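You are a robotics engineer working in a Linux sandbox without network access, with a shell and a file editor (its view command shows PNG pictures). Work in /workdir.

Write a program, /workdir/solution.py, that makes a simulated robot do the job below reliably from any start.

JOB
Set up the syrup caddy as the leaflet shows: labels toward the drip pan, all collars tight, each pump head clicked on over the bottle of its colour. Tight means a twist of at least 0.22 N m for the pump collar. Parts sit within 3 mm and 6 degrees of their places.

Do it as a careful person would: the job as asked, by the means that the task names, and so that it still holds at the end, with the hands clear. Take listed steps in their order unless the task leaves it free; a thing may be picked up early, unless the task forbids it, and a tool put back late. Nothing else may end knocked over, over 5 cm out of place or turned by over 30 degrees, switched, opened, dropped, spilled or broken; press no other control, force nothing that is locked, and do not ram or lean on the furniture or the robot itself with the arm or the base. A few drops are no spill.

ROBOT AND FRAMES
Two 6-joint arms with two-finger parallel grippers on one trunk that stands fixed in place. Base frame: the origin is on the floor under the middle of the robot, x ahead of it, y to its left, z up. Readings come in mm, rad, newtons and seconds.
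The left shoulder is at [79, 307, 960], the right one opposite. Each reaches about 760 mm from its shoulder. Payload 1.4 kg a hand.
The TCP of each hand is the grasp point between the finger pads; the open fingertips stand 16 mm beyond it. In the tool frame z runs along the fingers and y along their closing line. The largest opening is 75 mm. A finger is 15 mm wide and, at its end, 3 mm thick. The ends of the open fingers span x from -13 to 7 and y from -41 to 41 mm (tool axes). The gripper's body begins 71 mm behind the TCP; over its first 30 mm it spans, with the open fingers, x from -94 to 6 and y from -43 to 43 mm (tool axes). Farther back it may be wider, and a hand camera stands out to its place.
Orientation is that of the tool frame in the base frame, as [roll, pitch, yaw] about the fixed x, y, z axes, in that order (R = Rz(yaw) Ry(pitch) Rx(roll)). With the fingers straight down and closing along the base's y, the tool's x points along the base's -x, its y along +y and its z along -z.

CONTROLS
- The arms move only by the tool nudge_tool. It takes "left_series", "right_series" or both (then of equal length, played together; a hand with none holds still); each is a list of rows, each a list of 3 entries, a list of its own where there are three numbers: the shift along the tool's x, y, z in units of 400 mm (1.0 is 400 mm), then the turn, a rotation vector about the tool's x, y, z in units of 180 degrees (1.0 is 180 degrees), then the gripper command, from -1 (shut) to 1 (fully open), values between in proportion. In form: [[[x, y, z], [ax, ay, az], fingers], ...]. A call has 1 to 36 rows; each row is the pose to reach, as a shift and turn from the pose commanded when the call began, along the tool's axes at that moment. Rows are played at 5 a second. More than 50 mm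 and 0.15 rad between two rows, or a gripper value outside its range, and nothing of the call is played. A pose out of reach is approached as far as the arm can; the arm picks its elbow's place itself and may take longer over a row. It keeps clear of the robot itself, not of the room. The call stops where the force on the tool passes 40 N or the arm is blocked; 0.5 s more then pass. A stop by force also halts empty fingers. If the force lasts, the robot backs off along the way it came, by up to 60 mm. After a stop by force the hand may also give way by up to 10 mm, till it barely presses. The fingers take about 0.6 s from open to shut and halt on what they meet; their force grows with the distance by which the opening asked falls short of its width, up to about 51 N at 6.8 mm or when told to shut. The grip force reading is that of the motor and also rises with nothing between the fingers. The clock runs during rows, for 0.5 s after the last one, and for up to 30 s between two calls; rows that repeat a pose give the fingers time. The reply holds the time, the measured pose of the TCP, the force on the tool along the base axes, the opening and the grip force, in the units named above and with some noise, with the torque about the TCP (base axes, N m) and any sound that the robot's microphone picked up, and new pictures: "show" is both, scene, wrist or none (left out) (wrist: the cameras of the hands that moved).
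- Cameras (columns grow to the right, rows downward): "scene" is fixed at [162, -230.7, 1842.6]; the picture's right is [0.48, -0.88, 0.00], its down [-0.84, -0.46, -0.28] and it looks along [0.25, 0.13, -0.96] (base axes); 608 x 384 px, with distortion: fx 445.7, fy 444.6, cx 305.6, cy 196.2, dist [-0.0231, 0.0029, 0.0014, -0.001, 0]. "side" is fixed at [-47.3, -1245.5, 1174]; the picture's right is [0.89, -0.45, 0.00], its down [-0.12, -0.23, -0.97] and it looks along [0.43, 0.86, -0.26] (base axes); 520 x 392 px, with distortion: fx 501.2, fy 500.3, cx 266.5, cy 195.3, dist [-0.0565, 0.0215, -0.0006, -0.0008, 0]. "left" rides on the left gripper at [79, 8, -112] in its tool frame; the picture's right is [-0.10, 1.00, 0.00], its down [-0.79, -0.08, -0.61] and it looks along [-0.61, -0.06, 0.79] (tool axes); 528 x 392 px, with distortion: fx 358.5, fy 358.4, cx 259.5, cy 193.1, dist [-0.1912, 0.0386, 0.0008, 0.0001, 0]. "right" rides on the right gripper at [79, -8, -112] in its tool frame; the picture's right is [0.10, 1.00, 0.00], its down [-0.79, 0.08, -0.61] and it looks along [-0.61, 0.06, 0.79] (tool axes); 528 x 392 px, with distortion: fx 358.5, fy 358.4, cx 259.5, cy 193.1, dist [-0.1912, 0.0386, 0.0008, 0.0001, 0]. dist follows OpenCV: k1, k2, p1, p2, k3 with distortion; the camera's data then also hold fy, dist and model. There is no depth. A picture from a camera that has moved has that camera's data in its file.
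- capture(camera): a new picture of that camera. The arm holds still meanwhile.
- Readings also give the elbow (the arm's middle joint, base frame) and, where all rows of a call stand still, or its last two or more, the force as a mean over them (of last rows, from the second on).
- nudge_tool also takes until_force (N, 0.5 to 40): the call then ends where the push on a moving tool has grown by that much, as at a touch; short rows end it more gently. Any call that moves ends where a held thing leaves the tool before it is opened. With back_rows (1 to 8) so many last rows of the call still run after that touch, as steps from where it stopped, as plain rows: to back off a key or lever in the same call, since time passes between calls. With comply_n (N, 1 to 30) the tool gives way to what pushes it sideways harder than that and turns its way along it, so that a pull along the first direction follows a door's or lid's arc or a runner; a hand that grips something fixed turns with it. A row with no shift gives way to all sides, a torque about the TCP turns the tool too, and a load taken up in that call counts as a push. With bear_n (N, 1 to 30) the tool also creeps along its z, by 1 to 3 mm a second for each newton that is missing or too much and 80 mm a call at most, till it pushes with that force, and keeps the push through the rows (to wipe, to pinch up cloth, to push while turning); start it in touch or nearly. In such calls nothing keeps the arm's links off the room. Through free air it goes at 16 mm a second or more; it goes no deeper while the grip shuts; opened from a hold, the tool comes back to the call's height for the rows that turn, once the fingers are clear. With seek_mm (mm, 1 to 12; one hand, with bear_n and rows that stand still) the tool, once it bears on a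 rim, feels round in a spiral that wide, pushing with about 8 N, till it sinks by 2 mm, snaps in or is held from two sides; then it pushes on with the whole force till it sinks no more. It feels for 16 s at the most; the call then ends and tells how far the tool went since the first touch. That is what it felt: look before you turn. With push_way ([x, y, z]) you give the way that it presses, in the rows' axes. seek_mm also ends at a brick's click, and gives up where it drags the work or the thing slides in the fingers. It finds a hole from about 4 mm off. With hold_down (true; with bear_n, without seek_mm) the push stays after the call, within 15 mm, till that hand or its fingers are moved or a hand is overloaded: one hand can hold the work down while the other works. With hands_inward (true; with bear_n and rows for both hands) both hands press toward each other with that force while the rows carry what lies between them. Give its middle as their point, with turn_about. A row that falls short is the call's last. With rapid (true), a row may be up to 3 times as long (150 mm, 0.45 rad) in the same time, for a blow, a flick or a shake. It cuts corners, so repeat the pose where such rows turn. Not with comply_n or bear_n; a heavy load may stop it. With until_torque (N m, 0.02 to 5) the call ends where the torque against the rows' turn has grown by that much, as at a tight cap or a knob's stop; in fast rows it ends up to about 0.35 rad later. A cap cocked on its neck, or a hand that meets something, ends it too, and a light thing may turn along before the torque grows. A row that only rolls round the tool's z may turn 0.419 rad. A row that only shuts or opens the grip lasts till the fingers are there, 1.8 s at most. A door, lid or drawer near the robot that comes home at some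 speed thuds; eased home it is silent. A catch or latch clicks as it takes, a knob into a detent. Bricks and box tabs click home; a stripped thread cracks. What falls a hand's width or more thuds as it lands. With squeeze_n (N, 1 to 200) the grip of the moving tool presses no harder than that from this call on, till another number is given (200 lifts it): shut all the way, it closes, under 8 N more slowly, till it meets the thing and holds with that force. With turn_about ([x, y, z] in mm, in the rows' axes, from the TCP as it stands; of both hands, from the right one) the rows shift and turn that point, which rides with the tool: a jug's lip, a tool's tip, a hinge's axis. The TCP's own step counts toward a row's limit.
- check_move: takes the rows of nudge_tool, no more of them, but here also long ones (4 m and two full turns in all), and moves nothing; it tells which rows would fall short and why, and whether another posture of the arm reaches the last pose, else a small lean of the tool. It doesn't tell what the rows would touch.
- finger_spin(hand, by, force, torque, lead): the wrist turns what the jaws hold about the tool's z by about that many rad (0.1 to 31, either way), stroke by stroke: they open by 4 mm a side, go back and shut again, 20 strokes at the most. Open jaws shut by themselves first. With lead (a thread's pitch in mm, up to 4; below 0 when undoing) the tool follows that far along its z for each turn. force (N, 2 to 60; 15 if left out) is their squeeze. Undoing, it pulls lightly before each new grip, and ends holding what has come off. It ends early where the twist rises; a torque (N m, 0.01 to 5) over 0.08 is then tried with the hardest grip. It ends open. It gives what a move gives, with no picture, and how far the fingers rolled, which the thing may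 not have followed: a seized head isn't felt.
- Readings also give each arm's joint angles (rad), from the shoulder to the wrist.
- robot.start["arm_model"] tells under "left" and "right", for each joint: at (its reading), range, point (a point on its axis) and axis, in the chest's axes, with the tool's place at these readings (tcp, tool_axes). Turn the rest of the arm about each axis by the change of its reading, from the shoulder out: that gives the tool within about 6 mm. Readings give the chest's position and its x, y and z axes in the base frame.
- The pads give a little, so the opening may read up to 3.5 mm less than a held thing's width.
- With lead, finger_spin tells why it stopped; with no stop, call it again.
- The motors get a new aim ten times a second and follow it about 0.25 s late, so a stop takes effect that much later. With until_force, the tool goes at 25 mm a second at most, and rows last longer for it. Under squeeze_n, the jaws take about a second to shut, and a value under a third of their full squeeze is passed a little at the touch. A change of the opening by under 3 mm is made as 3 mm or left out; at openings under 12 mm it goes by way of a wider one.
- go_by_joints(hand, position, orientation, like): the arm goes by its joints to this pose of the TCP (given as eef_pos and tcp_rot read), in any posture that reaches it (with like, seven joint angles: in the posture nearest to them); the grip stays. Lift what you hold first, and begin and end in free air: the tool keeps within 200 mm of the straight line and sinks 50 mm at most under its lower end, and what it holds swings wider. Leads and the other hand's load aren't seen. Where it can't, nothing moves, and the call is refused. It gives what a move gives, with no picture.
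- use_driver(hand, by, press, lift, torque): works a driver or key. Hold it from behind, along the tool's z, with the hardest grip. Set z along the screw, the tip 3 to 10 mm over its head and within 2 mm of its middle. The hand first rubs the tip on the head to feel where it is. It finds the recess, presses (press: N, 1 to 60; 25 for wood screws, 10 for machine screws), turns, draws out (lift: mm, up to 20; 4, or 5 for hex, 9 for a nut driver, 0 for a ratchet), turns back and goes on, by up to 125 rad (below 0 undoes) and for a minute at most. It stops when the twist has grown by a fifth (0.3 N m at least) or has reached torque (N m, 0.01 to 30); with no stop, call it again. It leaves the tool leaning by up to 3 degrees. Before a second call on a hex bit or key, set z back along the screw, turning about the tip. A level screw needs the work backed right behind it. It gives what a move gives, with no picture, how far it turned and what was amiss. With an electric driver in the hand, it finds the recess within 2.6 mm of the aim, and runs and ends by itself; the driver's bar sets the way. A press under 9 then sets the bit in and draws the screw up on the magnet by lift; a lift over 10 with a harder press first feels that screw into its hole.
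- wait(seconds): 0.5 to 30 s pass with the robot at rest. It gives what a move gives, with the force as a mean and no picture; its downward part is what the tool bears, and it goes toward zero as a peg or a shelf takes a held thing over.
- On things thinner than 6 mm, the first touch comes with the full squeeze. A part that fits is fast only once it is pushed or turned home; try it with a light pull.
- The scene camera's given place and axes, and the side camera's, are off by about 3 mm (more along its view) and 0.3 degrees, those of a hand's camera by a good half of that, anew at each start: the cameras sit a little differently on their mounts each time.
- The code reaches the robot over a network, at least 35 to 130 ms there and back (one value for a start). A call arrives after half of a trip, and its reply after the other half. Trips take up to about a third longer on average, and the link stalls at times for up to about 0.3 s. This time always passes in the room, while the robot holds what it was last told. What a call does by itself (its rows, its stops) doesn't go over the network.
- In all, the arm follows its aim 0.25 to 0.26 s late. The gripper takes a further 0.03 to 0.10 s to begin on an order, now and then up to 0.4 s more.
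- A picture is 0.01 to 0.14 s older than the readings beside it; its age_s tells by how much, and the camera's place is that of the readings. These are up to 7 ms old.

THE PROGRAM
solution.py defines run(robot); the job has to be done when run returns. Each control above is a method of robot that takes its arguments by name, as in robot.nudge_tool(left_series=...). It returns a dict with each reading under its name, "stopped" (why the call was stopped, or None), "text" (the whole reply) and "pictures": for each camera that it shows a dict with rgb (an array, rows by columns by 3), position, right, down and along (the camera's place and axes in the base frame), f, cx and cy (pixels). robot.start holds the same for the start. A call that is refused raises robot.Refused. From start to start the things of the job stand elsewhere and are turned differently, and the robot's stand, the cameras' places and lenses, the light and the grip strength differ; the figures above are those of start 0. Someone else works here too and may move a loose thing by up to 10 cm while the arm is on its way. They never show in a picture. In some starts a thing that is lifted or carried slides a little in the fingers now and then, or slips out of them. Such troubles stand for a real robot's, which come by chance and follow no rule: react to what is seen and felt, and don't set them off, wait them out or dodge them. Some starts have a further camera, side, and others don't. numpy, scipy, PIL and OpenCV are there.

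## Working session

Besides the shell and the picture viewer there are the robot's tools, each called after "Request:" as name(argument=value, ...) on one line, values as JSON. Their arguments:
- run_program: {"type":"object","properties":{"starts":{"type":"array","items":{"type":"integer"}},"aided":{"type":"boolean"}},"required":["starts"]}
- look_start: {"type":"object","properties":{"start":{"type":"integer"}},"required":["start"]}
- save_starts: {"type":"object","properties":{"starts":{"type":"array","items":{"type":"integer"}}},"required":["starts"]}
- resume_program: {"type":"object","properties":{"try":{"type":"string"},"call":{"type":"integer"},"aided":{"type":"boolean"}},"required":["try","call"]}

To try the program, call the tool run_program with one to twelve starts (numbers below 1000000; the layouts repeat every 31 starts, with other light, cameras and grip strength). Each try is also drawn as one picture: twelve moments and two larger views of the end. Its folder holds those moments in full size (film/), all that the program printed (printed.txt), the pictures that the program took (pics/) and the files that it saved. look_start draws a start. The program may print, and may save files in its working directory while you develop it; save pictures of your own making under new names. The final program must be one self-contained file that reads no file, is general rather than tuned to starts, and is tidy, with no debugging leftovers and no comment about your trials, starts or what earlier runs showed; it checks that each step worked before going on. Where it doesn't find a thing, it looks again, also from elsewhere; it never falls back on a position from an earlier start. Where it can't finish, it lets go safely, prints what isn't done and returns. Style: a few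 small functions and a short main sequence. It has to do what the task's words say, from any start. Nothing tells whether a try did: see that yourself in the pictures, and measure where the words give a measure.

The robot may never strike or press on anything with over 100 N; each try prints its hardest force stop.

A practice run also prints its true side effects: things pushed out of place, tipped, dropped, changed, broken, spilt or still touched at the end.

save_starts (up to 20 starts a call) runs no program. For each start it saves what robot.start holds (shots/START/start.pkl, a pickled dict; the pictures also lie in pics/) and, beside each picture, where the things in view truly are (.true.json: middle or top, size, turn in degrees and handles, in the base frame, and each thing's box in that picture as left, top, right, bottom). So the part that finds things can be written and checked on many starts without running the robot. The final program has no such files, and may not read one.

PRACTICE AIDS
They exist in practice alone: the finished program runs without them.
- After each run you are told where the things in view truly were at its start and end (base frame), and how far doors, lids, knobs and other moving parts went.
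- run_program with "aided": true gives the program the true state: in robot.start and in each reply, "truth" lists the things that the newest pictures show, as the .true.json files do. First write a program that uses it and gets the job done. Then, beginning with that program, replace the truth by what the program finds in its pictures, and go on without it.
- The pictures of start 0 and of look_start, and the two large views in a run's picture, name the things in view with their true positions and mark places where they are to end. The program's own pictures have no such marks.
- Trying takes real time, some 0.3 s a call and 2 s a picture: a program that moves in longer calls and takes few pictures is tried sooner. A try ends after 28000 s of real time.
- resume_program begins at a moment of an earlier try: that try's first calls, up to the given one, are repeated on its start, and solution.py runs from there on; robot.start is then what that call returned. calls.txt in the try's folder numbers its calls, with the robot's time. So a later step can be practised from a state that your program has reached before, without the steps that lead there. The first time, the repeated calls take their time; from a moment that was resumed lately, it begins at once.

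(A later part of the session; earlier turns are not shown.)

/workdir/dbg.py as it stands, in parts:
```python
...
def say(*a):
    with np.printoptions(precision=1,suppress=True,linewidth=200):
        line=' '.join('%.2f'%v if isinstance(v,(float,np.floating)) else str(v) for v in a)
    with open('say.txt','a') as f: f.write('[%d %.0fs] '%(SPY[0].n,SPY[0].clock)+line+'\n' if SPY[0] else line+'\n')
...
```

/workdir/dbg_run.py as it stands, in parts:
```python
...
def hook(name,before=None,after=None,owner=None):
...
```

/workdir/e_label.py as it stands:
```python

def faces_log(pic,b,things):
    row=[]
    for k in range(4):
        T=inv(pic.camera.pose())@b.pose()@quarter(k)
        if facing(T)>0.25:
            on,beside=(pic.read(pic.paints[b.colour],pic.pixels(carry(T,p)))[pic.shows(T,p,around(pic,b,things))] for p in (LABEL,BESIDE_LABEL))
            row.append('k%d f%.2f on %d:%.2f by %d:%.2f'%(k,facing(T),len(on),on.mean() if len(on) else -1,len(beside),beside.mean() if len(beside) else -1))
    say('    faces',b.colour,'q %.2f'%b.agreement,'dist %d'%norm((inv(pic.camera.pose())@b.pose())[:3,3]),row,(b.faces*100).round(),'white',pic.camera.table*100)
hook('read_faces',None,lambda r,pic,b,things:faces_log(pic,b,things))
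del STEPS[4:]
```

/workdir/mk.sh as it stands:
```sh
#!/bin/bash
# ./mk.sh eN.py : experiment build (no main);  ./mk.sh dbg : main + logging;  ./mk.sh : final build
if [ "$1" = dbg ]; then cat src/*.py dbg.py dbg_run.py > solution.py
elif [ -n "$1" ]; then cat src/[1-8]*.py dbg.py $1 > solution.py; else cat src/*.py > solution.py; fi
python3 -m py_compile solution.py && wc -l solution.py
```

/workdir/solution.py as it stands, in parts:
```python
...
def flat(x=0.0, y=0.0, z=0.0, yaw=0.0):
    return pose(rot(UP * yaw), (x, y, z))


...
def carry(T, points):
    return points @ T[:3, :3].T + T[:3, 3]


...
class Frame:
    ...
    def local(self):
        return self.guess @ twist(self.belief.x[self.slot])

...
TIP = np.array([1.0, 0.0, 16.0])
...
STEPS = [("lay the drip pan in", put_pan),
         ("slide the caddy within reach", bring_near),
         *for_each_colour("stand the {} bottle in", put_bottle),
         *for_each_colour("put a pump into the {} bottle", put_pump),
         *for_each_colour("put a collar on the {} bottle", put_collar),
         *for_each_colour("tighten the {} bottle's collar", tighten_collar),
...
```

```bash
cd /workdir && sed -i 's/del STEPS\[4:\]/del STEPS[5:]/' e_label.py && cat src/*.py dbg.py dbg_run.py e_label.py > solution.py && python3 -m py_compile solution.py
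```

```text
(no output)
```

Request:
run_program(starts=[234,226])

```text
start 234: the program ran to its end; ended at 294 s after 168 calls; force stops 0; side effects: none; picture: runs/035_start234/film.png
truly, at the start (base frame, mm): syrup caddy middle [518.0, -167.0, 761.0], turned -94.0 degrees; yellow syrup bottle middle [587.0, 84.0, 803.0], turned -110.0 degrees; syrup pump middle [465.0, -352.0, 819.0], turned -93.0 degrees; red syrup bottle middle [605.0, 249.0, 803.0], turned -99.0 degrees; syrup pump middle [525.0, -355.0, 819.0], turned -93.0 degrees; blue syrup bottle middle [515.0, 239.0, 803.0], turned 10.0 degrees; syrup pump middle [585.0, -359.0, 819.0], turned -93.0 degrees; steel drip pan middle [393.0, -79.0, 749.0], turned -80.0 degrees; pump collar middle [403.0, 231.0, 748.0], turned -149.0 degrees; yellow pump head middle [321.0, 131.0, 752.0], turned -12.0 degrees; pump collar middle [437.0, 307.0, 748.0], turned 61.0 degrees; red pump head middle [491.0, 4.0, 752.0], turned -75.0 degrees; pump collar middle [511.0, 95.0, 748.0], turned 170.0 degrees; blue pump head middle [399.0, 97.0, 752.0], turned -14.0 degrees; pump rack middle [525.0, -355.0, 796.0], turned -3.0 degrees; white welcome box lid flap middle [495.0, 359.0, 741.0], turned to 0.0 degrees (shut 90.0, open 0.0)
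truly, at the end (base frame, mm): syrup caddy middle [433.0, -162.0, 761.0], turned -91.0 degrees; yellow syrup bottle middle [463.0, -85.0, 815.0], turned -91.0 degrees; syrup pump middle [465.0, -352.0, 819.0], turned -93.0 degrees; red syrup bottle middle [462.0, -162.0, 815.0], turned -90.0 degrees; syrup pump middle [525.0, -355.0, 819.0], turned -93.0 degrees; blue syrup bottle middle [461.0, -240.0, 815.0], turned -91.0 degrees; syrup pump middle [585.0, -359.0, 819.0], turned -93.0 degrees; steel drip pan middle [395.0, -161.0, 761.0], turned -91.0 degrees; pump collar middle [403.0, 231.0, 748.0], turned -149.0 degrees; yellow pump head middle [321.0, 131.0, 752.0], turned -12.0 degrees; pump collar middle [437.0, 307.0, 748.0], turned 61.0 degrees; red pump head middle [491.0, 4.0, 752.0], turned -75.0 degrees; pump collar middle [511.0, 95.0, 748.0], turned 170.0 degrees; blue pump head middle [399.0, 97.0, 752.0], turned -14.0 degrees; white welcome box right lid wing middle [394.0, 462.0, 741.0], turned to 0.0 degrees (shut 90.0, open 0.0); white welcome box right back ear middle [385.0, 576.0, 741.0], turned to 0.0 degrees (shut 90.0, open 0.0)
truly, parts that move: white welcome box lid flap turns from 90 (shut) to 0 (open) degrees: 0 at the start, 0 to 0 on the way, 0 at the end; white welcome box right lid wing turns from 90 (shut) to 0 (open) degrees: 0 at the start, 0 to 0 on the way, 0 at the end; white welcome box right back ear turns from 90 (shut) to 0 (open) degrees: 0 at the start, 0 to 0 on the way, 0 at the end; white welcome box lid turns from 90 (shut) to 0 (open) degrees: 0 at the start, 0 to 0 on the way, 0 at the end

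start 226: the program ran to its end; ended at 286 s after 169 calls; force stops 0; side effects: none; picture: runs/035_start226/film.png
truly, at the start (base frame, mm): syrup caddy middle [452.0, -131.0, 761.0], turned -99.0 degrees; yellow syrup bottle middle [552.0, 50.0, 803.0], turned -26.0 degrees; syrup pump middle [383.0, -374.0, 819.0], turned -88.0 degrees; red syrup bottle middle [527.0, 262.0, 803.0], turned -74.0 degrees; syrup pump middle [443.0, -373.0, 819.0], turned -88.0 degrees; blue syrup bottle middle [554.0, 159.0, 803.0], turned -146.0 degrees; syrup pump middle [503.0, -371.0, 819.0], turned -88.0 degrees; steel drip pan middle [313.0, -164.0, 749.0], turned -94.0 degrees; pump collar middle [295.0, 221.0, 748.0], turned 93.0 degrees; yellow pump head middle [411.0, 72.0, 752.0], turned 128.0 degrees; pump collar middle [405.0, 167.0, 748.0], turned -90.0 degrees; red pump head middle [314.0, 86.0, 752.0], turned -76.0 degrees; pump collar middle [457.0, 272.0, 748.0], turned -147.0 degrees; blue pump head middle [368.0, 227.0, 752.0], turned 71.0 degrees; pump rack middle [443.0, -373.0, 796.0], turned 2.0 degrees; white welcome box lid flap middle [445.0, 359.0, 741.0], turned to 0.0 degrees (shut 90.0, open 0.0)
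truly, at the end (base frame, mm): syrup caddy middle [412.0, -146.0, 761.0], turned -96.0 degrees; yellow syrup bottle middle [447.0, -72.0, 815.0], turned -96.0 degrees; syrup pump middle [383.0, -374.0, 819.0], turned -88.0 degrees; red syrup bottle middle [439.0, -150.0, 815.0], turned -96.0 degrees; syrup pump middle [443.0, -373.0, 819.0], turned -88.0 degrees; blue syrup bottle middle [430.0, -227.0, 815.0], turned -96.0 degrees; syrup pump middle [503.0, -371.0, 819.0], turned -88.0 degrees; steel drip pan middle [374.0, -143.0, 761.0], turned -96.0 degrees; pump collar middle [295.0, 221.0, 748.0], turned 93.0 degrees; yellow pump head middle [411.0, 72.0, 752.0], turned 128.0 degrees; pump collar middle [405.0, 167.0, 748.0], turned -90.0 degrees; red pump head middle [314.0, 86.0, 752.0], turned -76.0 degrees; pump collar middle [457.0, 272.0, 748.0], turned -147.0 degrees; blue pump head middle [368.0, 227.0, 752.0], turned 71.0 degrees; white welcome box right lid wing middle [344.0, 462.0, 741.0], turned to 0.0 degrees (shut 90.0, open 0.0); white welcome box right back ear middle [335.0, 576.0, 741.0], turned to 0.0 degrees (shut 90.0, open 0.0)
truly, parts that move: white welcome box lid flap turns from 90 (shut) to 0 (open) degrees: 0 at the start, 0 to 0 on the way, 0 at the end; white welcome box right lid wing turns from 90 (shut) to 0 (open) degrees: 0 at the start, 0 to 0 on the way, 0 at the end; white welcome box right back ear turns from 90 (shut) to 0 (open) degrees: 0 at the start, 0 to 0 on the way, 0 at the end; white welcome box lid turns from 90 (shut) to 0 (open) degrees: 0 at the start, 0 to 0 on the way, 0 at the end; white welcome box left lid wing turns from 90 (shut) to 0 (open) degrees: 0 at the start, 0 to 0 on the way, 0 at the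 end
```

```bash
cd /workdir && cp old/solution_033.py solution.py; for s in 234 226; do echo "=== $s"; cat runs/035_start$s/printed.txt; grep -E "front|XX|== " runs/035_start$s/say.txt | cut -c1-200; done; echo; sed -n '/stand the blue/,$p' runs/035_start226/say.txt | grep -v "faces" | cut -c1-190 | head -50
```

```text
=== 234
[0 0s] == find the parts real 0 cpu 0
[12 28s] == lay the drip pan in real 31 cpu 6
[41 73s] == slide the caddy within reach real 93 cpu 9
[60 101s] == stand the yellow bottle in real 135 cpu 11
[60 101s] front 2 [ 0.   0.   0.5 -0.8] label yaw -109.36 yellow bottle q=-
[84 141s] == stand the red bottle in real 194 cpu 12
[87 147s] front 2 [0.  0.  0.9 0. ] label yaw -100.79 red bottle q=0.79
[124 214s] == stand the blue bottle in real 306 cpu 19
[124 214s] front 0 [ 1.4  0.   0.  -0.6] label yaw 10.12 blue bottle q=-
[166 290s] == draw the hands clear real 409 cpu 25
=== 226
[0 0s] == find the parts real 0 cpu 0
[12 28s] == lay the drip pan in real 32 cpu 6
[41 71s] == slide the caddy within reach real 92 cpu 9
[60 97s] == stand the yellow bottle in real 127 cpu 10
[60 97s] front 3 [ 0.   0.  -1.1  3.2] label yaw -27.07 yellow bottle q=0.64
[85 136s] == stand the red bottle in real 192 cpu 12
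[88 143s] front 3 [0.  0.  0.  0.8] label yaw -73.03 red bottle q=0.74
[128 208s] == stand the blue bottle in real 297 cpu 19
[128 208s] front 2 [ 0.   0.   1.8 -2.7] label yaw -146.17 blue bottle q=-
[167 281s] == draw the hands clear real 404 cpu 25

[128 208s] == stand the blue bottle in real 297 cpu 19
[128 208s] front 2 [ 0.   0.   1.8 -2.7] label yaw -146.17 blue bottle q=-
[128 208s] pick blue bottle left tilt 35 cost 4.19 to [300.  -3. 740.]
[132 222s]   look blue bottle q=0.67 | caddy 0.61 [ 0.   0.   2.6 -2.7]
[134 224s]   look blue bottle q=0.62 | caddy 0.47 [ 0.   0.   3.4 -2.7]
[135 226s]   reached miss [-0.7  1.  -1.7]
[137 230s]   picked w 44.20
[139 234s]   look blue bottle q=0.56 | caddy 0.58 [ 0.   0.   4.3 -2.7]
[141 238s]    f [-0.  -0.  -1.5]  tip[301.   -3.6 807.9] lag[ 3.5 -3.6 -3.3] F[-0.9, 1.1, 4.3] M[0.16, 0.21, -0.02] w44.2
[145 242s]   look blue bottle q=0.64 | caddy 0.55 [ 0.   0.   5.  -2.7]
[145 242s] pick blue bottle right tilt 15 cost 1.04 to [ 436. -229.  752.]
[149 253s]   find head yellow [] was [405.6  61.6] 0.31
[149 253s]   look blue bottle q=0.72 | caddy 0.71 [ 0.   0.   5.  -3.2]
[151 255s]   look blue bottle q=0.72 | caddy 0.68 [ 0.   0.   5.  -3.8]
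[152 258s]   reached miss [-0.2  0.6  0.5]
[154 261s]   picked w 44.20
[157 266s]   look blue bottle q=0.49 | caddy 0.68 rel [-1.1 -0.8 39.4 -0.1  0.4  0.2] [ 0.   0.   5.  -4.4]
[160 270s]   lined [ 0.2 -0.2 34.3  0.  -0.1 -0. ]
[161 272s]    h [-1.   1.  24.8 -0.   0.3  0. ]
[161 272s]    h [-1.   1.  24.8 -0.   0.3  0. ]
[163 276s]    h [-0.5  0.6 -0.4 -0.   0.  -0. ]
[163 276s]   fitted [-0.5  0.6 -0.4 -0.   0.  -0. ] tip[ 434.9 -229.6  818.1] lag[ 5.7 -0.7 -2.8] F[-3.0, -0.3, 1.1] M[-0.02, 0.02, -0.01] w44.2
[167 281s]   look blue bottle q=0.75 | caddy 0.73 [ 0.   0.   5.  -4.9]
[167 281s] == draw the hands clear real 404 cpu 25
[169 286s]      caddy q=0.73
[169 286s]      rack q=-
[169 286s]      pan q=0.86
[169 286s]      yellow bottle q=0.60 [ 0.   0.  -6.3  4.9]
[169 286s]      red bottle q=0.71 [-2.2  0.   0.   4.2]
[169 286s]      blue bottle q=0.75 [ 0.   0.   5.  -4.9]
[169 286s]      yellow head q=0.58
[169 286s]      red head q=-
[169 286s]      blue head q=0.75
[169 286s]      collar q=-
[169 286s]      collar q=0.73
[169 286s]      collar q=-
[169 286s]      pump q=-
[169 286s]      pump q=-
[169 286s]      pump q=-
```

```bash
cd /workdir && cat > e_slide.py <<'EOF'

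import random
real_grip=grip
def grip(cell,thing,arm,grasp,start):
    if thing.kind!='bottle' or thing.toppled: return real_grip(cell,thing,arm,grasp,start)
    s=random.uniform(10,27)
    real_grip(cell,thing,arm,flat(z=s)@grasp,start)
    say('  INJECT slide',s,'true tip height',carry(inv(thing.local()),TIP)[2])
    thing.guess=thing.guess@flat(z=s)
hook('look_holding',None,lambda r,c,arm:arm.held.kind=='bottle' and say('  HELD tip height',carry(inv(arm.held.local()),TIP)[2],'q',arm.held.agreement))
del STEPS[5:]
EOF
cat src/*.py dbg.py dbg_run.py e_slide.py > solution.py && python3 -m py_compile solution.py
```

```text
(no output)
```

Request:
run_program(starts=[40,41,42,44])

```text
start 40: the program ran to its end; ended at 408 s after 249 calls; force stops 0; side effects: none; picture: runs/036_start40/film.png
truly, at the start (base frame, mm): syrup caddy middle [452.0, -131.0, 761.0], turned -99.0 degrees; yellow syrup bottle middle [552.0, 50.0, 803.0], turned -26.0 degrees; syrup pump middle [383.0, -374.0, 819.0], turned -88.0 degrees; red syrup bottle middle [527.0, 262.0, 803.0], turned -74.0 degrees; syrup pump middle [443.0, -373.0, 819.0], turned -88.0 degrees; blue syrup bottle middle [554.0, 159.0, 803.0], turned -146.0 degrees; syrup pump middle [503.0, -371.0, 819.0], turned -88.0 degrees; steel drip pan middle [313.0, -164.0, 749.0], turned -94.0 degrees; pump collar middle [295.0, 221.0, 748.0], turned 93.0 degrees; yellow pump head middle [411.0, 72.0, 752.0], turned 128.0 degrees; pump collar middle [405.0, 167.0, 748.0], turned -90.0 degrees; red pump head middle [314.0, 86.0, 752.0], turned -76.0 degrees; pump collar middle [457.0, 272.0, 748.0], turned -147.0 degrees; blue pump head middle [368.0, 227.0, 752.0], turned 71.0 degrees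; white welcome box right lid wing middle [344.0, 462.0, 741.0], turned to 0.0 degrees (shut 90.0, open 0.0); white welcome box right back ear middle [335.0, 576.0, 741.0], turned to 0.0 degrees (shut 90.0, open 0.0)
truly, at the end (base frame, mm): syrup caddy middle [415.0, -144.0, 761.0], turned -95.0 degrees; yellow syrup bottle middle [449.0, -68.0, 815.0], turned -94.0 degrees; syrup pump middle [383.0, -374.0, 819.0], turned -88.0 degrees; red syrup bottle middle [444.0, -146.0, 815.0], turned -95.0 degrees; syrup pump middle [443.0, -373.0, 819.0], turned -88.0 degrees; blue syrup bottle middle [437.0, -225.0, 815.0], turned -95.0 degrees; syrup pump middle [503.0, -371.0, 819.0], turned -88.0 degrees; steel drip pan middle [378.0, -142.0, 761.0], turned -94.0 degrees; pump collar middle [295.0, 221.0, 748.0], turned 93.0 degrees; yellow pump head middle [411.0, 72.0, 752.0], turned 128.0 degrees; pump collar middle [405.0, 167.0, 748.0], turned -90.0 degrees; red pump head middle [314.0, 86.0, 752.0], turned -76.0 degrees; pump collar middle [457.0, 272.0, 748.0], turned -147.0 degrees; blue pump head middle [368.0, 227.0, 752.0], turned 71.0 degrees; white welcome box right lid wing middle [344.0, 462.0, 741.0], turned to 0.0 degrees (shut 90.0, open 0.0); white welcome box right back ear middle [335.0, 576.0, 741.0], turned to 0.0 degrees (shut 90.0, open 0.0)
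truly, parts that move: white welcome box right lid wing turns from 90 (shut) to 0 (open) degrees: 0 at the start, 0 to 0 on the way, 0 at the end; white welcome box right back ear turns from 90 (shut) to 0 (open) degrees: 0 at the start, 0 to 0 on the way, 0 at the end; white welcome box lid flap turns from 90 (shut) to 0 (open) degrees: 0 at the start, 0 to 0 on the way, 0 at the end; white welcome box lid turns from 90 (shut) to 0 (open) degrees: 0 at the start, 0 to 0 on the way, 0 at the end; white welcome box left lid wing turns from 90 (shut) to 0 (open) degrees: 0 at the start, 0 to 0 on the way, 0 at the end
Trouble in the step 'stand the yellow bottle in': the yellow bottle does not go all the way down

start 41: the program ran to its end; ended at 300 s after 167 calls; force stops 0; side effects: none; picture: runs/036_start41/film.png
truly, at the start (base frame, mm): syrup caddy middle [539.0, 25.0, 761.0], turned -95.0 degrees; yellow syrup bottle middle [330.0, 349.0, 803.0], turned 61.0 degrees; syrup pump middle [466.0, -205.0, 819.0], turned -80.0 degrees; red syrup bottle middle [401.0, 195.0, 803.0], turned -132.0 degrees; syrup pump middle [525.0, -195.0, 819.0], turned -80.0 degrees; blue syrup bottle middle [608.0, 469.0, 803.0], turned 180.0 degrees; syrup pump middle [584.0, -184.0, 819.0], turned -80.0 degrees; steel drip pan middle [372.0, -53.0, 749.0], turned -87.0 degrees; pump collar middle [508.0, 362.0, 748.0], turned 64.0 degrees; yellow pump head middle [545.0, 219.0, 752.0], turned 93.0 degrees; pump collar middle [333.0, 276.0, 748.0], turned 40.0 degrees; red pump head middle [328.0, 167.0, 752.0], turned -17.0 degrees; pump collar middle [463.0, 294.0, 748.0], turned 61.0 degrees; blue pump head middle [372.0, 442.0, 752.0],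 turned -90.0 degrees; white welcome box right lid wing middle [395.0, 612.0, 741.0], turned to 0.0 degrees (shut 90.0, open 0.0); pump rack middle [525.0, -195.0, 796.0], turned 10.0 degrees
truly, at the end (base frame, mm): syrup caddy middle [399.0, -8.0, 761.0], turned -91.0 degrees; yellow syrup bottle middle [429.0, 69.0, 815.0], turned -91.0 degrees; syrup pump middle [466.0, -205.0, 819.0], turned -80.0 degrees; red syrup bottle middle [428.0, -10.0, 815.0], turned -91.0 degrees; syrup pump middle [525.0, -195.0, 819.0], turned -80.0 degrees; blue syrup bottle middle [426.0, -86.0, 815.0], turned -90.0 degrees; syrup pump middle [584.0, -184.0, 819.0], turned -80.0 degrees; steel drip pan middle [362.0, -8.0, 761.0], turned -91.0 degrees; pump collar middle [508.0, 362.0, 748.0], turned 64.0 degrees; yellow pump head middle [545.0, 219.0, 752.0], turned 93.0 degrees; pump collar middle [333.0, 276.0, 748.0], turned 40.0 degrees; red pump head middle [328.0, 167.0, 752.0], turned -17.0 degrees; pump collar middle [463.0, 294.0, 748.0], turned 61.0 degrees; blue pump head middle [372.0, 442.0, 752.0], turned -90.0 degrees; white welcome box right lid wing middle [395.0, 612.0, 741.0], turned to 0.0 degrees (shut 90.0, open 0.0); white welcome box lid flap middle [495.0, 509.0, 741.0], turned to 0.0 degrees (shut 90.0, open 0.0)
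truly, parts that move: white welcome box right lid wing turns from 90 (shut) to 0 (open) degrees: 0 at the start, 0 to 0 on the way, 0 at the end; white welcome box lid flap turns from 90 (shut) to 0 (open) degrees: 0 at the start, 0 to 0 on the way, 0 at the end; white welcome box lid turns from 90 (shut) to 0 (open) degrees: 0 at the start, 0 to 0 on the way, 0 at the end; white welcome box left lid wing turns from 90 (shut) to 0 (open) degrees: 0 at the start, 0 to 0 on the way, 0 at the end

start 42: the program ran to its end; ended at 369 s after 218 calls; force stops 0; side effects: none; picture: runs/036_start42/film.png
truly, at the start (base frame, mm): syrup caddy middle [617.0, -65.0, 761.0], turned -89.0 degrees; yellow syrup bottle middle [495.0, 114.0, 803.0], turned 42.0 degrees; syrup pump middle [444.0, -302.0, 819.0], turned -103.0 degrees; red syrup bottle middle [616.0, 281.0, 803.0], turned -97.0 degrees; syrup pump middle [502.0, -316.0, 819.0], turned -103.0 degrees; blue syrup bottle middle [414.0, 346.0, 803.0], turned -14.0 degrees; syrup pump middle [561.0, -329.0, 819.0], turned -103.0 degrees; steel drip pan middle [480.0, -125.0, 749.0], turned 90.0 degrees; pump collar middle [617.0, 356.0, 748.0], turned 178.0 degrees; yellow pump head middle [439.0, 266.0, 752.0], turned -9.0 degrees; pump collar middle [628.0, 202.0, 748.0], turned 10.0 degrees; red pump head middle [415.0, 26.0, 752.0], turned 154.0 degrees; pump collar middle [392.0, 122.0, 748.0], turned 87.0 degrees; blue pump head middle [543.0, 207.0, 752.0], turned -120.0 degrees; pump rack middle [502.0, -316.0, 796.0], turned -13.0 degrees; white welcome box right lid wing middle [444.0, 512.0, 741.0], turned to 0.0 degrees (shut 90.0, open 0.0)
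truly, at the end (base frame, mm): syrup caddy middle [424.0, -124.0, 761.0], turned -90.0 degrees; yellow syrup bottle middle [451.0, -46.0, 815.0], turned -90.0 degrees; syrup pump middle [444.0, -302.0, 819.0], turned -103.0 degrees; red syrup bottle middle [452.0, -124.0, 815.0], turned -90.0 degrees; syrup pump middle [502.0, -316.0, 819.0], turned -103.0 degrees; blue syrup bottle middle [453.0, -202.0, 815.0], turned -90.0 degrees; syrup pump middle [561.0, -329.0, 819.0], turned -103.0 degrees; steel drip pan middle [386.0, -125.0, 761.0], turned 90.0 degrees; pump collar middle [617.0, 356.0, 748.0], turned 178.0 degrees; yellow pump head middle [439.0, 266.0, 752.0], turned -9.0 degrees; pump collar middle [628.0, 202.0, 748.0], turned 10.0 degrees; red pump head middle [393.0, 60.0, 752.0], turned 120.0 degrees; pump collar middle [392.0, 122.0, 748.0], turned 87.0 degrees; blue pump head middle [543.0, 207.0, 752.0], turned -120.0 degrees; white welcome box right lid wing middle [444.0, 512.0, 741.0], turned to 0.0 degrees (shut 90.0, open 0.0); white welcome box right back ear middle [435.0, 626.0, 741.0], turned to 0.0 degrees (shut 90.0, open 0.0)
truly, parts that move: white welcome box right lid wing turns from 90 (shut) to 0 (open) degrees: 0 at the start, 0 to 0 on the way, 0 at the end; white welcome box right back ear turns from 90 (shut) to 0 (open) degrees: 0 at the start, 0 to 0 on the way, 0 at the end; white welcome box lid flap turns from 90 (shut) to 0 (open) degrees: 0 at the start, 0 to 0 on the way, 0 at the end; white welcome box lid turns from 90 (shut) to 0 (open) degrees: 0 at the start, 0 to 0 on the way, 0 at the end

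start 44: the program ran to its end; ended at 350 s after 189 calls; force stops 0; side effects: none; picture: runs/036_start44/film.png
truly, at the start (base frame, mm): syrup caddy middle [539.0, -152.0, 761.0], turned 74.0 degrees; yellow syrup bottle middle [350.0, 144.0, 803.0], turned -148.0 degrees; syrup pump middle [464.0, -359.0, 819.0], turned -92.0 degrees; red syrup bottle middle [569.0, 255.0, 803.0], turned -85.0 degrees; syrup pump middle [524.0, -361.0, 819.0], turned -92.0 degrees; blue syrup bottle middle [542.0, 41.0, 803.0], turned 135.0 degrees; syrup pump middle [584.0, -364.0, 819.0], turned -92.0 degrees; steel drip pan middle [345.0, -266.0, 749.0], turned -97.0 degrees; pump collar middle [331.0, 234.0, 748.0], turned 53.0 degrees; yellow pump head middle [321.0, -74.0, 752.0], turned 129.0 degrees; pump collar middle [364.0, 346.0, 748.0], turned -148.0 degrees; red pump head middle [604.0, 159.0, 752.0], turned -121.0 degrees; pump collar middle [478.0, 177.0, 748.0], turned 92.0 degrees; blue pump head middle [488.0, 258.0, 752.0], turned -40.0 degrees; white welcome box right lid wing middle [394.0, 462.0, 741.0], turned to 0.0 degrees (shut 90.0, open 0.0); white welcome box right back ear middle [385.0, 576.0, 741.0], turned to 0.0 degrees (shut 90.0, open 0.0)
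truly, at the end (base frame, mm): syrup caddy middle [463.0, -145.0, 761.0], turned 76.0 degrees; yellow syrup bottle middle [417.0, -214.0, 815.0], turned 76.0 degrees; syrup pump middle [464.0, -359.0, 819.0], turned -92.0 degrees; red syrup bottle middle [435.0, -139.0, 815.0], turned 77.0 degrees; syrup pump middle [524.0, -361.0, 819.0], turned -92.0 degrees; blue syrup bottle middle [453.0, -63.0, 815.0], turned 76.0 degrees; syrup pump middle [584.0, -364.0, 819.0], turned -92.0 degrees; steel drip pan middle [499.0, -155.0, 761.0], turned -103.0 degrees; pump collar middle [331.0, 234.0, 748.0], turned 53.0 degrees; yellow pump head middle [321.0, -74.0, 752.0], turned 129.0 degrees; pump collar middle [364.0, 346.0, 748.0], turned -148.0 degrees; red pump head middle [604.0, 159.0, 752.0], turned -121.0 degrees; pump collar middle [478.0, 177.0, 748.0], turned 92.0 degrees; blue pump head middle [488.0, 258.0, 752.0], turned -40.0 degrees; white welcome box right lid wing middle [394.0, 462.0, 741.0], turned to 0.0 degrees (shut 90.0, open 0.0); white welcome box right back ear middle [385.0, 576.0, 741.0], turned to 0.0 degrees (shut 90.0, open 0.0)
truly, parts that move: white welcome box right lid wing turns from 90 (shut) to 0 (open) degrees: 0 at the start, 0 to 0 on the way, 0 at the end; white welcome box right back ear turns from 90 (shut) to 0 (open) degrees: 0 at the start, 0 to 0 on the way, 0 at the end; white welcome box lid flap turns from 90 (shut) to 0 (open) degrees: 0 at the start, 0 to 0 on the way, 0 at the end; white welcome box left lid wing turns from 90 (shut) to 0 (open) degrees: 0 at the start, 0 to 0 on the way, 0 at the end
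```

```bash
cd /workdir && cp old/solution_033.py solution.py; for s in 40 41 42 44; do echo "=== $s"; grep -E "INJECT|HELD|XX|!!" runs/036_start$s/say.txt | cut -c1-150; done; echo; sed -n '/stand the yellow/,/stand the red/p' runs/036_start40/say.txt | cut -c1-170 | head -50
```

```text
=== 40
[63 108s]   INJECT slide 13.80 true tip height 82.42
[67 116s]   HELD tip height 87.60 q 0.63
[77 129s]   HELD tip height 87.47 q 0.59
[86 141s]   HELD tip height 87.44 q 0.58
[96 153s]   HELD tip height 87.45 q 0.59
[106 166s]   HELD tip height 87.45 q 0.58
[116 182s] XX the yellow bottle does not go all the way down
[120 189s]   HELD tip height 87.11 q 0.47
[134 213s]   INJECT slide 10.93 true tip height 76.82
[138 219s]   HELD tip height 76.54 q 0.58
[162 257s]   INJECT slide 16.24 true tip height 84.42
[165 264s]   HELD tip height 84.07 q 0.63
[179 288s]   INJECT slide 20.53 true tip height 86.47
[183 296s]   HELD tip height 87.42 q 0.58
[193 309s]   HELD tip height 87.42 q 0.57
[212 344s]   INJECT slide 26.91 true tip height 96.41
[215 350s]   HELD tip height 95.67 q 0.55
[233 379s]   INJECT slide 17.24 true tip height 84.51
[237 386s]   HELD tip height 85.96 q 0.60
=== 41
[77 147s]   INJECT slide 10.04 true tip height 76.74
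[81 157s]   HELD tip height 76.25 q 0.64
[104 192s]   INJECT slide 10.96 true tip height 78.95
[108 200s]   HELD tip height 79.20 q 0.56
[132 242s]   INJECT slide 22.07 true tip height 90.94
[135 248s]   HELD tip height 90.26 q 0.58
[149 269s]   INJECT slide 15.67 true tip height 83.15
[153 278s]   HELD tip height 88.76 q 0.52
=== 42
[112 185s]   INJECT slide 12.10 true tip height 78.01
[116 193s]   HELD tip height 77.12 q 0.67
[140 230s]   INJECT slide 15.85 true tip height 81.72
[143 235s]   HELD tip height 81.33 q 0.65
[160 264s]   INJECT slide 18.78 true tip height 88.16
[164 273s]   HELD tip height 88.11 q 0.60
[182 307s]   INJECT slide 14.81 true tip height 81.68
[185 312s]   HELD tip height 82.55 q 0.64
[200 338s]   INJECT slide 11.73 true tip height 78.41
[204 348s]   HELD tip height 77.32 q 0.58
=== 44
[74 137s]   INJECT slide 25.49 true tip height 92.38
[78 145s]   HELD tip height 93.11 q 0.59
[98 179s]   INJECT slide 17.77 true tip height 86.14
[101 185s]   HELD tip height 86.11 q 0.66
[116 213s]   INJECT slide 21.49 true tip height 89.48
[120 220s]   HELD tip height 90.35 q 0.60
[151 286s]   INJECT slide 15.05 true tip height 82.61
[154 290s]   HELD tip height 81.54 q 0.56
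[171 321s]   INJECT slide 24.03 true tip height 89.68
[175 328s]   HELD tip height 89.98 q 0.56

[55 93s] == stand the yellow bottle in real 135 cpu 13
[55 93s] front 3 [ 0.   0.  -1.2  3.2] label yaw -27.71 yellow bottle q=0.63
[55 93s] pick yellow bottle left tilt 35 cost 1.76 to [456. -70. 752.]
[59 102s]   look yellow bottle q=0.71 | caddy None [ 0.   0.  -1.9  3.2]
[61 105s]   look yellow bottle q=0.64 | caddy None [ 0.   0.  -2.7  3.2]
[62 107s]   reached miss [-0.5 -0.3 -0.5]
[63 108s]   INJECT slide 13.80 true tip height 82.42
[64 110s]   picked w 44.10
[67 116s]   look yellow bottle q=0.63 | caddy 0.75 rel [ 0.4  6.9 22.1  5.1 -0.8  0.5] [ 0.   0.  -3.5  3.2]
[67 116s]   HELD tip height 87.60 q 0.63
[72 123s]   lined [-1.1  0.2 33.1  0.1  0.3 -0.1]
[73 126s]    h [-0.7  0.4 28.1  0.1  0.2 -0.1]
[74 127s]    h [-0.9  1.  27.   0.2  0.1  0.2]
[77 129s]   look yellow bottle q=0.59 | caddy 0.80 rel [ 1.7  0.2 37.2  0.1 -0.1 -0. ] [ 0.   0.  -4.4  3.2]
[77 129s]   HELD tip height 87.47 q 0.59
[81 134s]   lined [ 1.5 -0.4 34.7 -0.1 -0.2  0.1]
[82 137s]    h [ 1.6 -1.3 27.5 -0.1 -0.4 -0.1]
[83 138s]    h [ 1.1 -0.9 26.7 -0.2 -0.2 -0.1]
[86 141s]   look yellow bottle q=0.58 | caddy 0.76 rel [ 0.2  2.4 35.3  0.3  0.3  0.1] [ 0.   0.  -5.3  3.2]
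[86 141s]   HELD tip height 87.44 q 0.58
[91 147s]   lined [ 2.   0.5 32.9  0.1 -0.2  0.1]
[92 149s]    h [ 1.2 -0.9 26.7 -0.3 -0.2 -0. ]
[93 151s]    h [ 1.  -0.4 26.2 -0.2 -0.1 -0.1]
[96 153s]   look yellow bottle q=0.59 | caddy 0.79 rel [-0.8 -0.5 43.3 -0.2 -0.4 -0.1] [ 0.   0.  -6.1  3.2]
[96 153s]   HELD tip height 87.45 q 0.59
[101 159s]   lined [-1.  -1.1 33.5 -0.1  0.  -0.2]
[102 162s]    h [-1.   0.9 27.3 -0.1 -0.2  0.1]
[103 163s]    h [-1.7  1.5 26.1  0.  -0.1  0.1]
[106 166s]   look yellow bottle q=0.58 | caddy 0.77 rel [-1.8  2.8 35.6  0.2  0.2  0.1] [ 0.   0.  -7.   3.2]
[106 166s]   HELD tip height 87.45 q 0.58
[110 171s]   lined [-1.1  0.8 33.5 -0.3  0.1 -0.1]
[111 173s]    h [-0.3  1.3 27.8 -0.2 -0.1  0. ]
[112 174s]    h [-0.9  2.3 25.9 -0.1 -0.1  0.1]
[114 179s]    h [ 1.6 -6.5 25.2 -2.  -0.3  0.5]
[115 180s]    h [ 1.5 -6.2 24.5 -2.  -0.4  0.6]
[116 182s]    h [ 1.6 -6.4 24.9 -2.  -0.4  0.6]
[116 182s] XX the yellow bottle does not go all the way down
[120 189s]   look yellow bottle q=0.47 | caddy 0.85 [ 0.   0.  -7.8  3.2]
[120 189s]   HELD tip height 87.11 q 0.47
[122 193s]    f [-0.  -0.  -1.5]  tip[523.   54.  827.1] lag[ 5.5  0.2 -3.6] F[-1.5, 0.5, 2.1] M[0.09, 0.15, 0.05] w44.1
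[126 197s]   look yellow bottle q=0.71 | caddy 0.86 [ 0.   0.  -8.6  3.2]
[126 197s] front 3 [ 0.   0.  -8.6  3.2] label yaw -30.62 yellow bottle q=0.71
[126 197s] pick yellow bottle right tilt 30 cost 1.49 to [456. -69. 752.]
[130 206s]   look yellow bottle q=0.71 | caddy None [ 0.   0.  -8.6  3.9]
[132 209s]   look yellow bottle q=0.70 | caddy None [ 0.   0.  -8.6  4.6]
[133 211s]   reached miss [-0.9  0.3 -1.9]
[134 213s]   INJECT slide 10.93 true tip height 76.82
[135 214s]   picked w 44.10
[138 219s]   look yellow bottle q=0.58 | caddy 0.92 rel [ 0.6  0.9 30.   0.2  0.2  0.4] [ 0.   0.  -8.6  5.4]
[138 219s]   HELD tip height 76.54 q 0.58
```

```bash
cd /workdir && ./mk.sh && cp solution.py old/solution_037.py && rm -rf old/src_037 && cp -r src old/src_037 && md5sum solution.py && python3 -m pyflakes solution.py 2>&1 | head; grep -n -i -E "truth|open\(|pickle|debug|say\(" solution.py | head
```

```text
2059 solution.py
160b744299f3f8405cfa17315a23f5ef  solution.py
python3.13: No module named pyflakes
```

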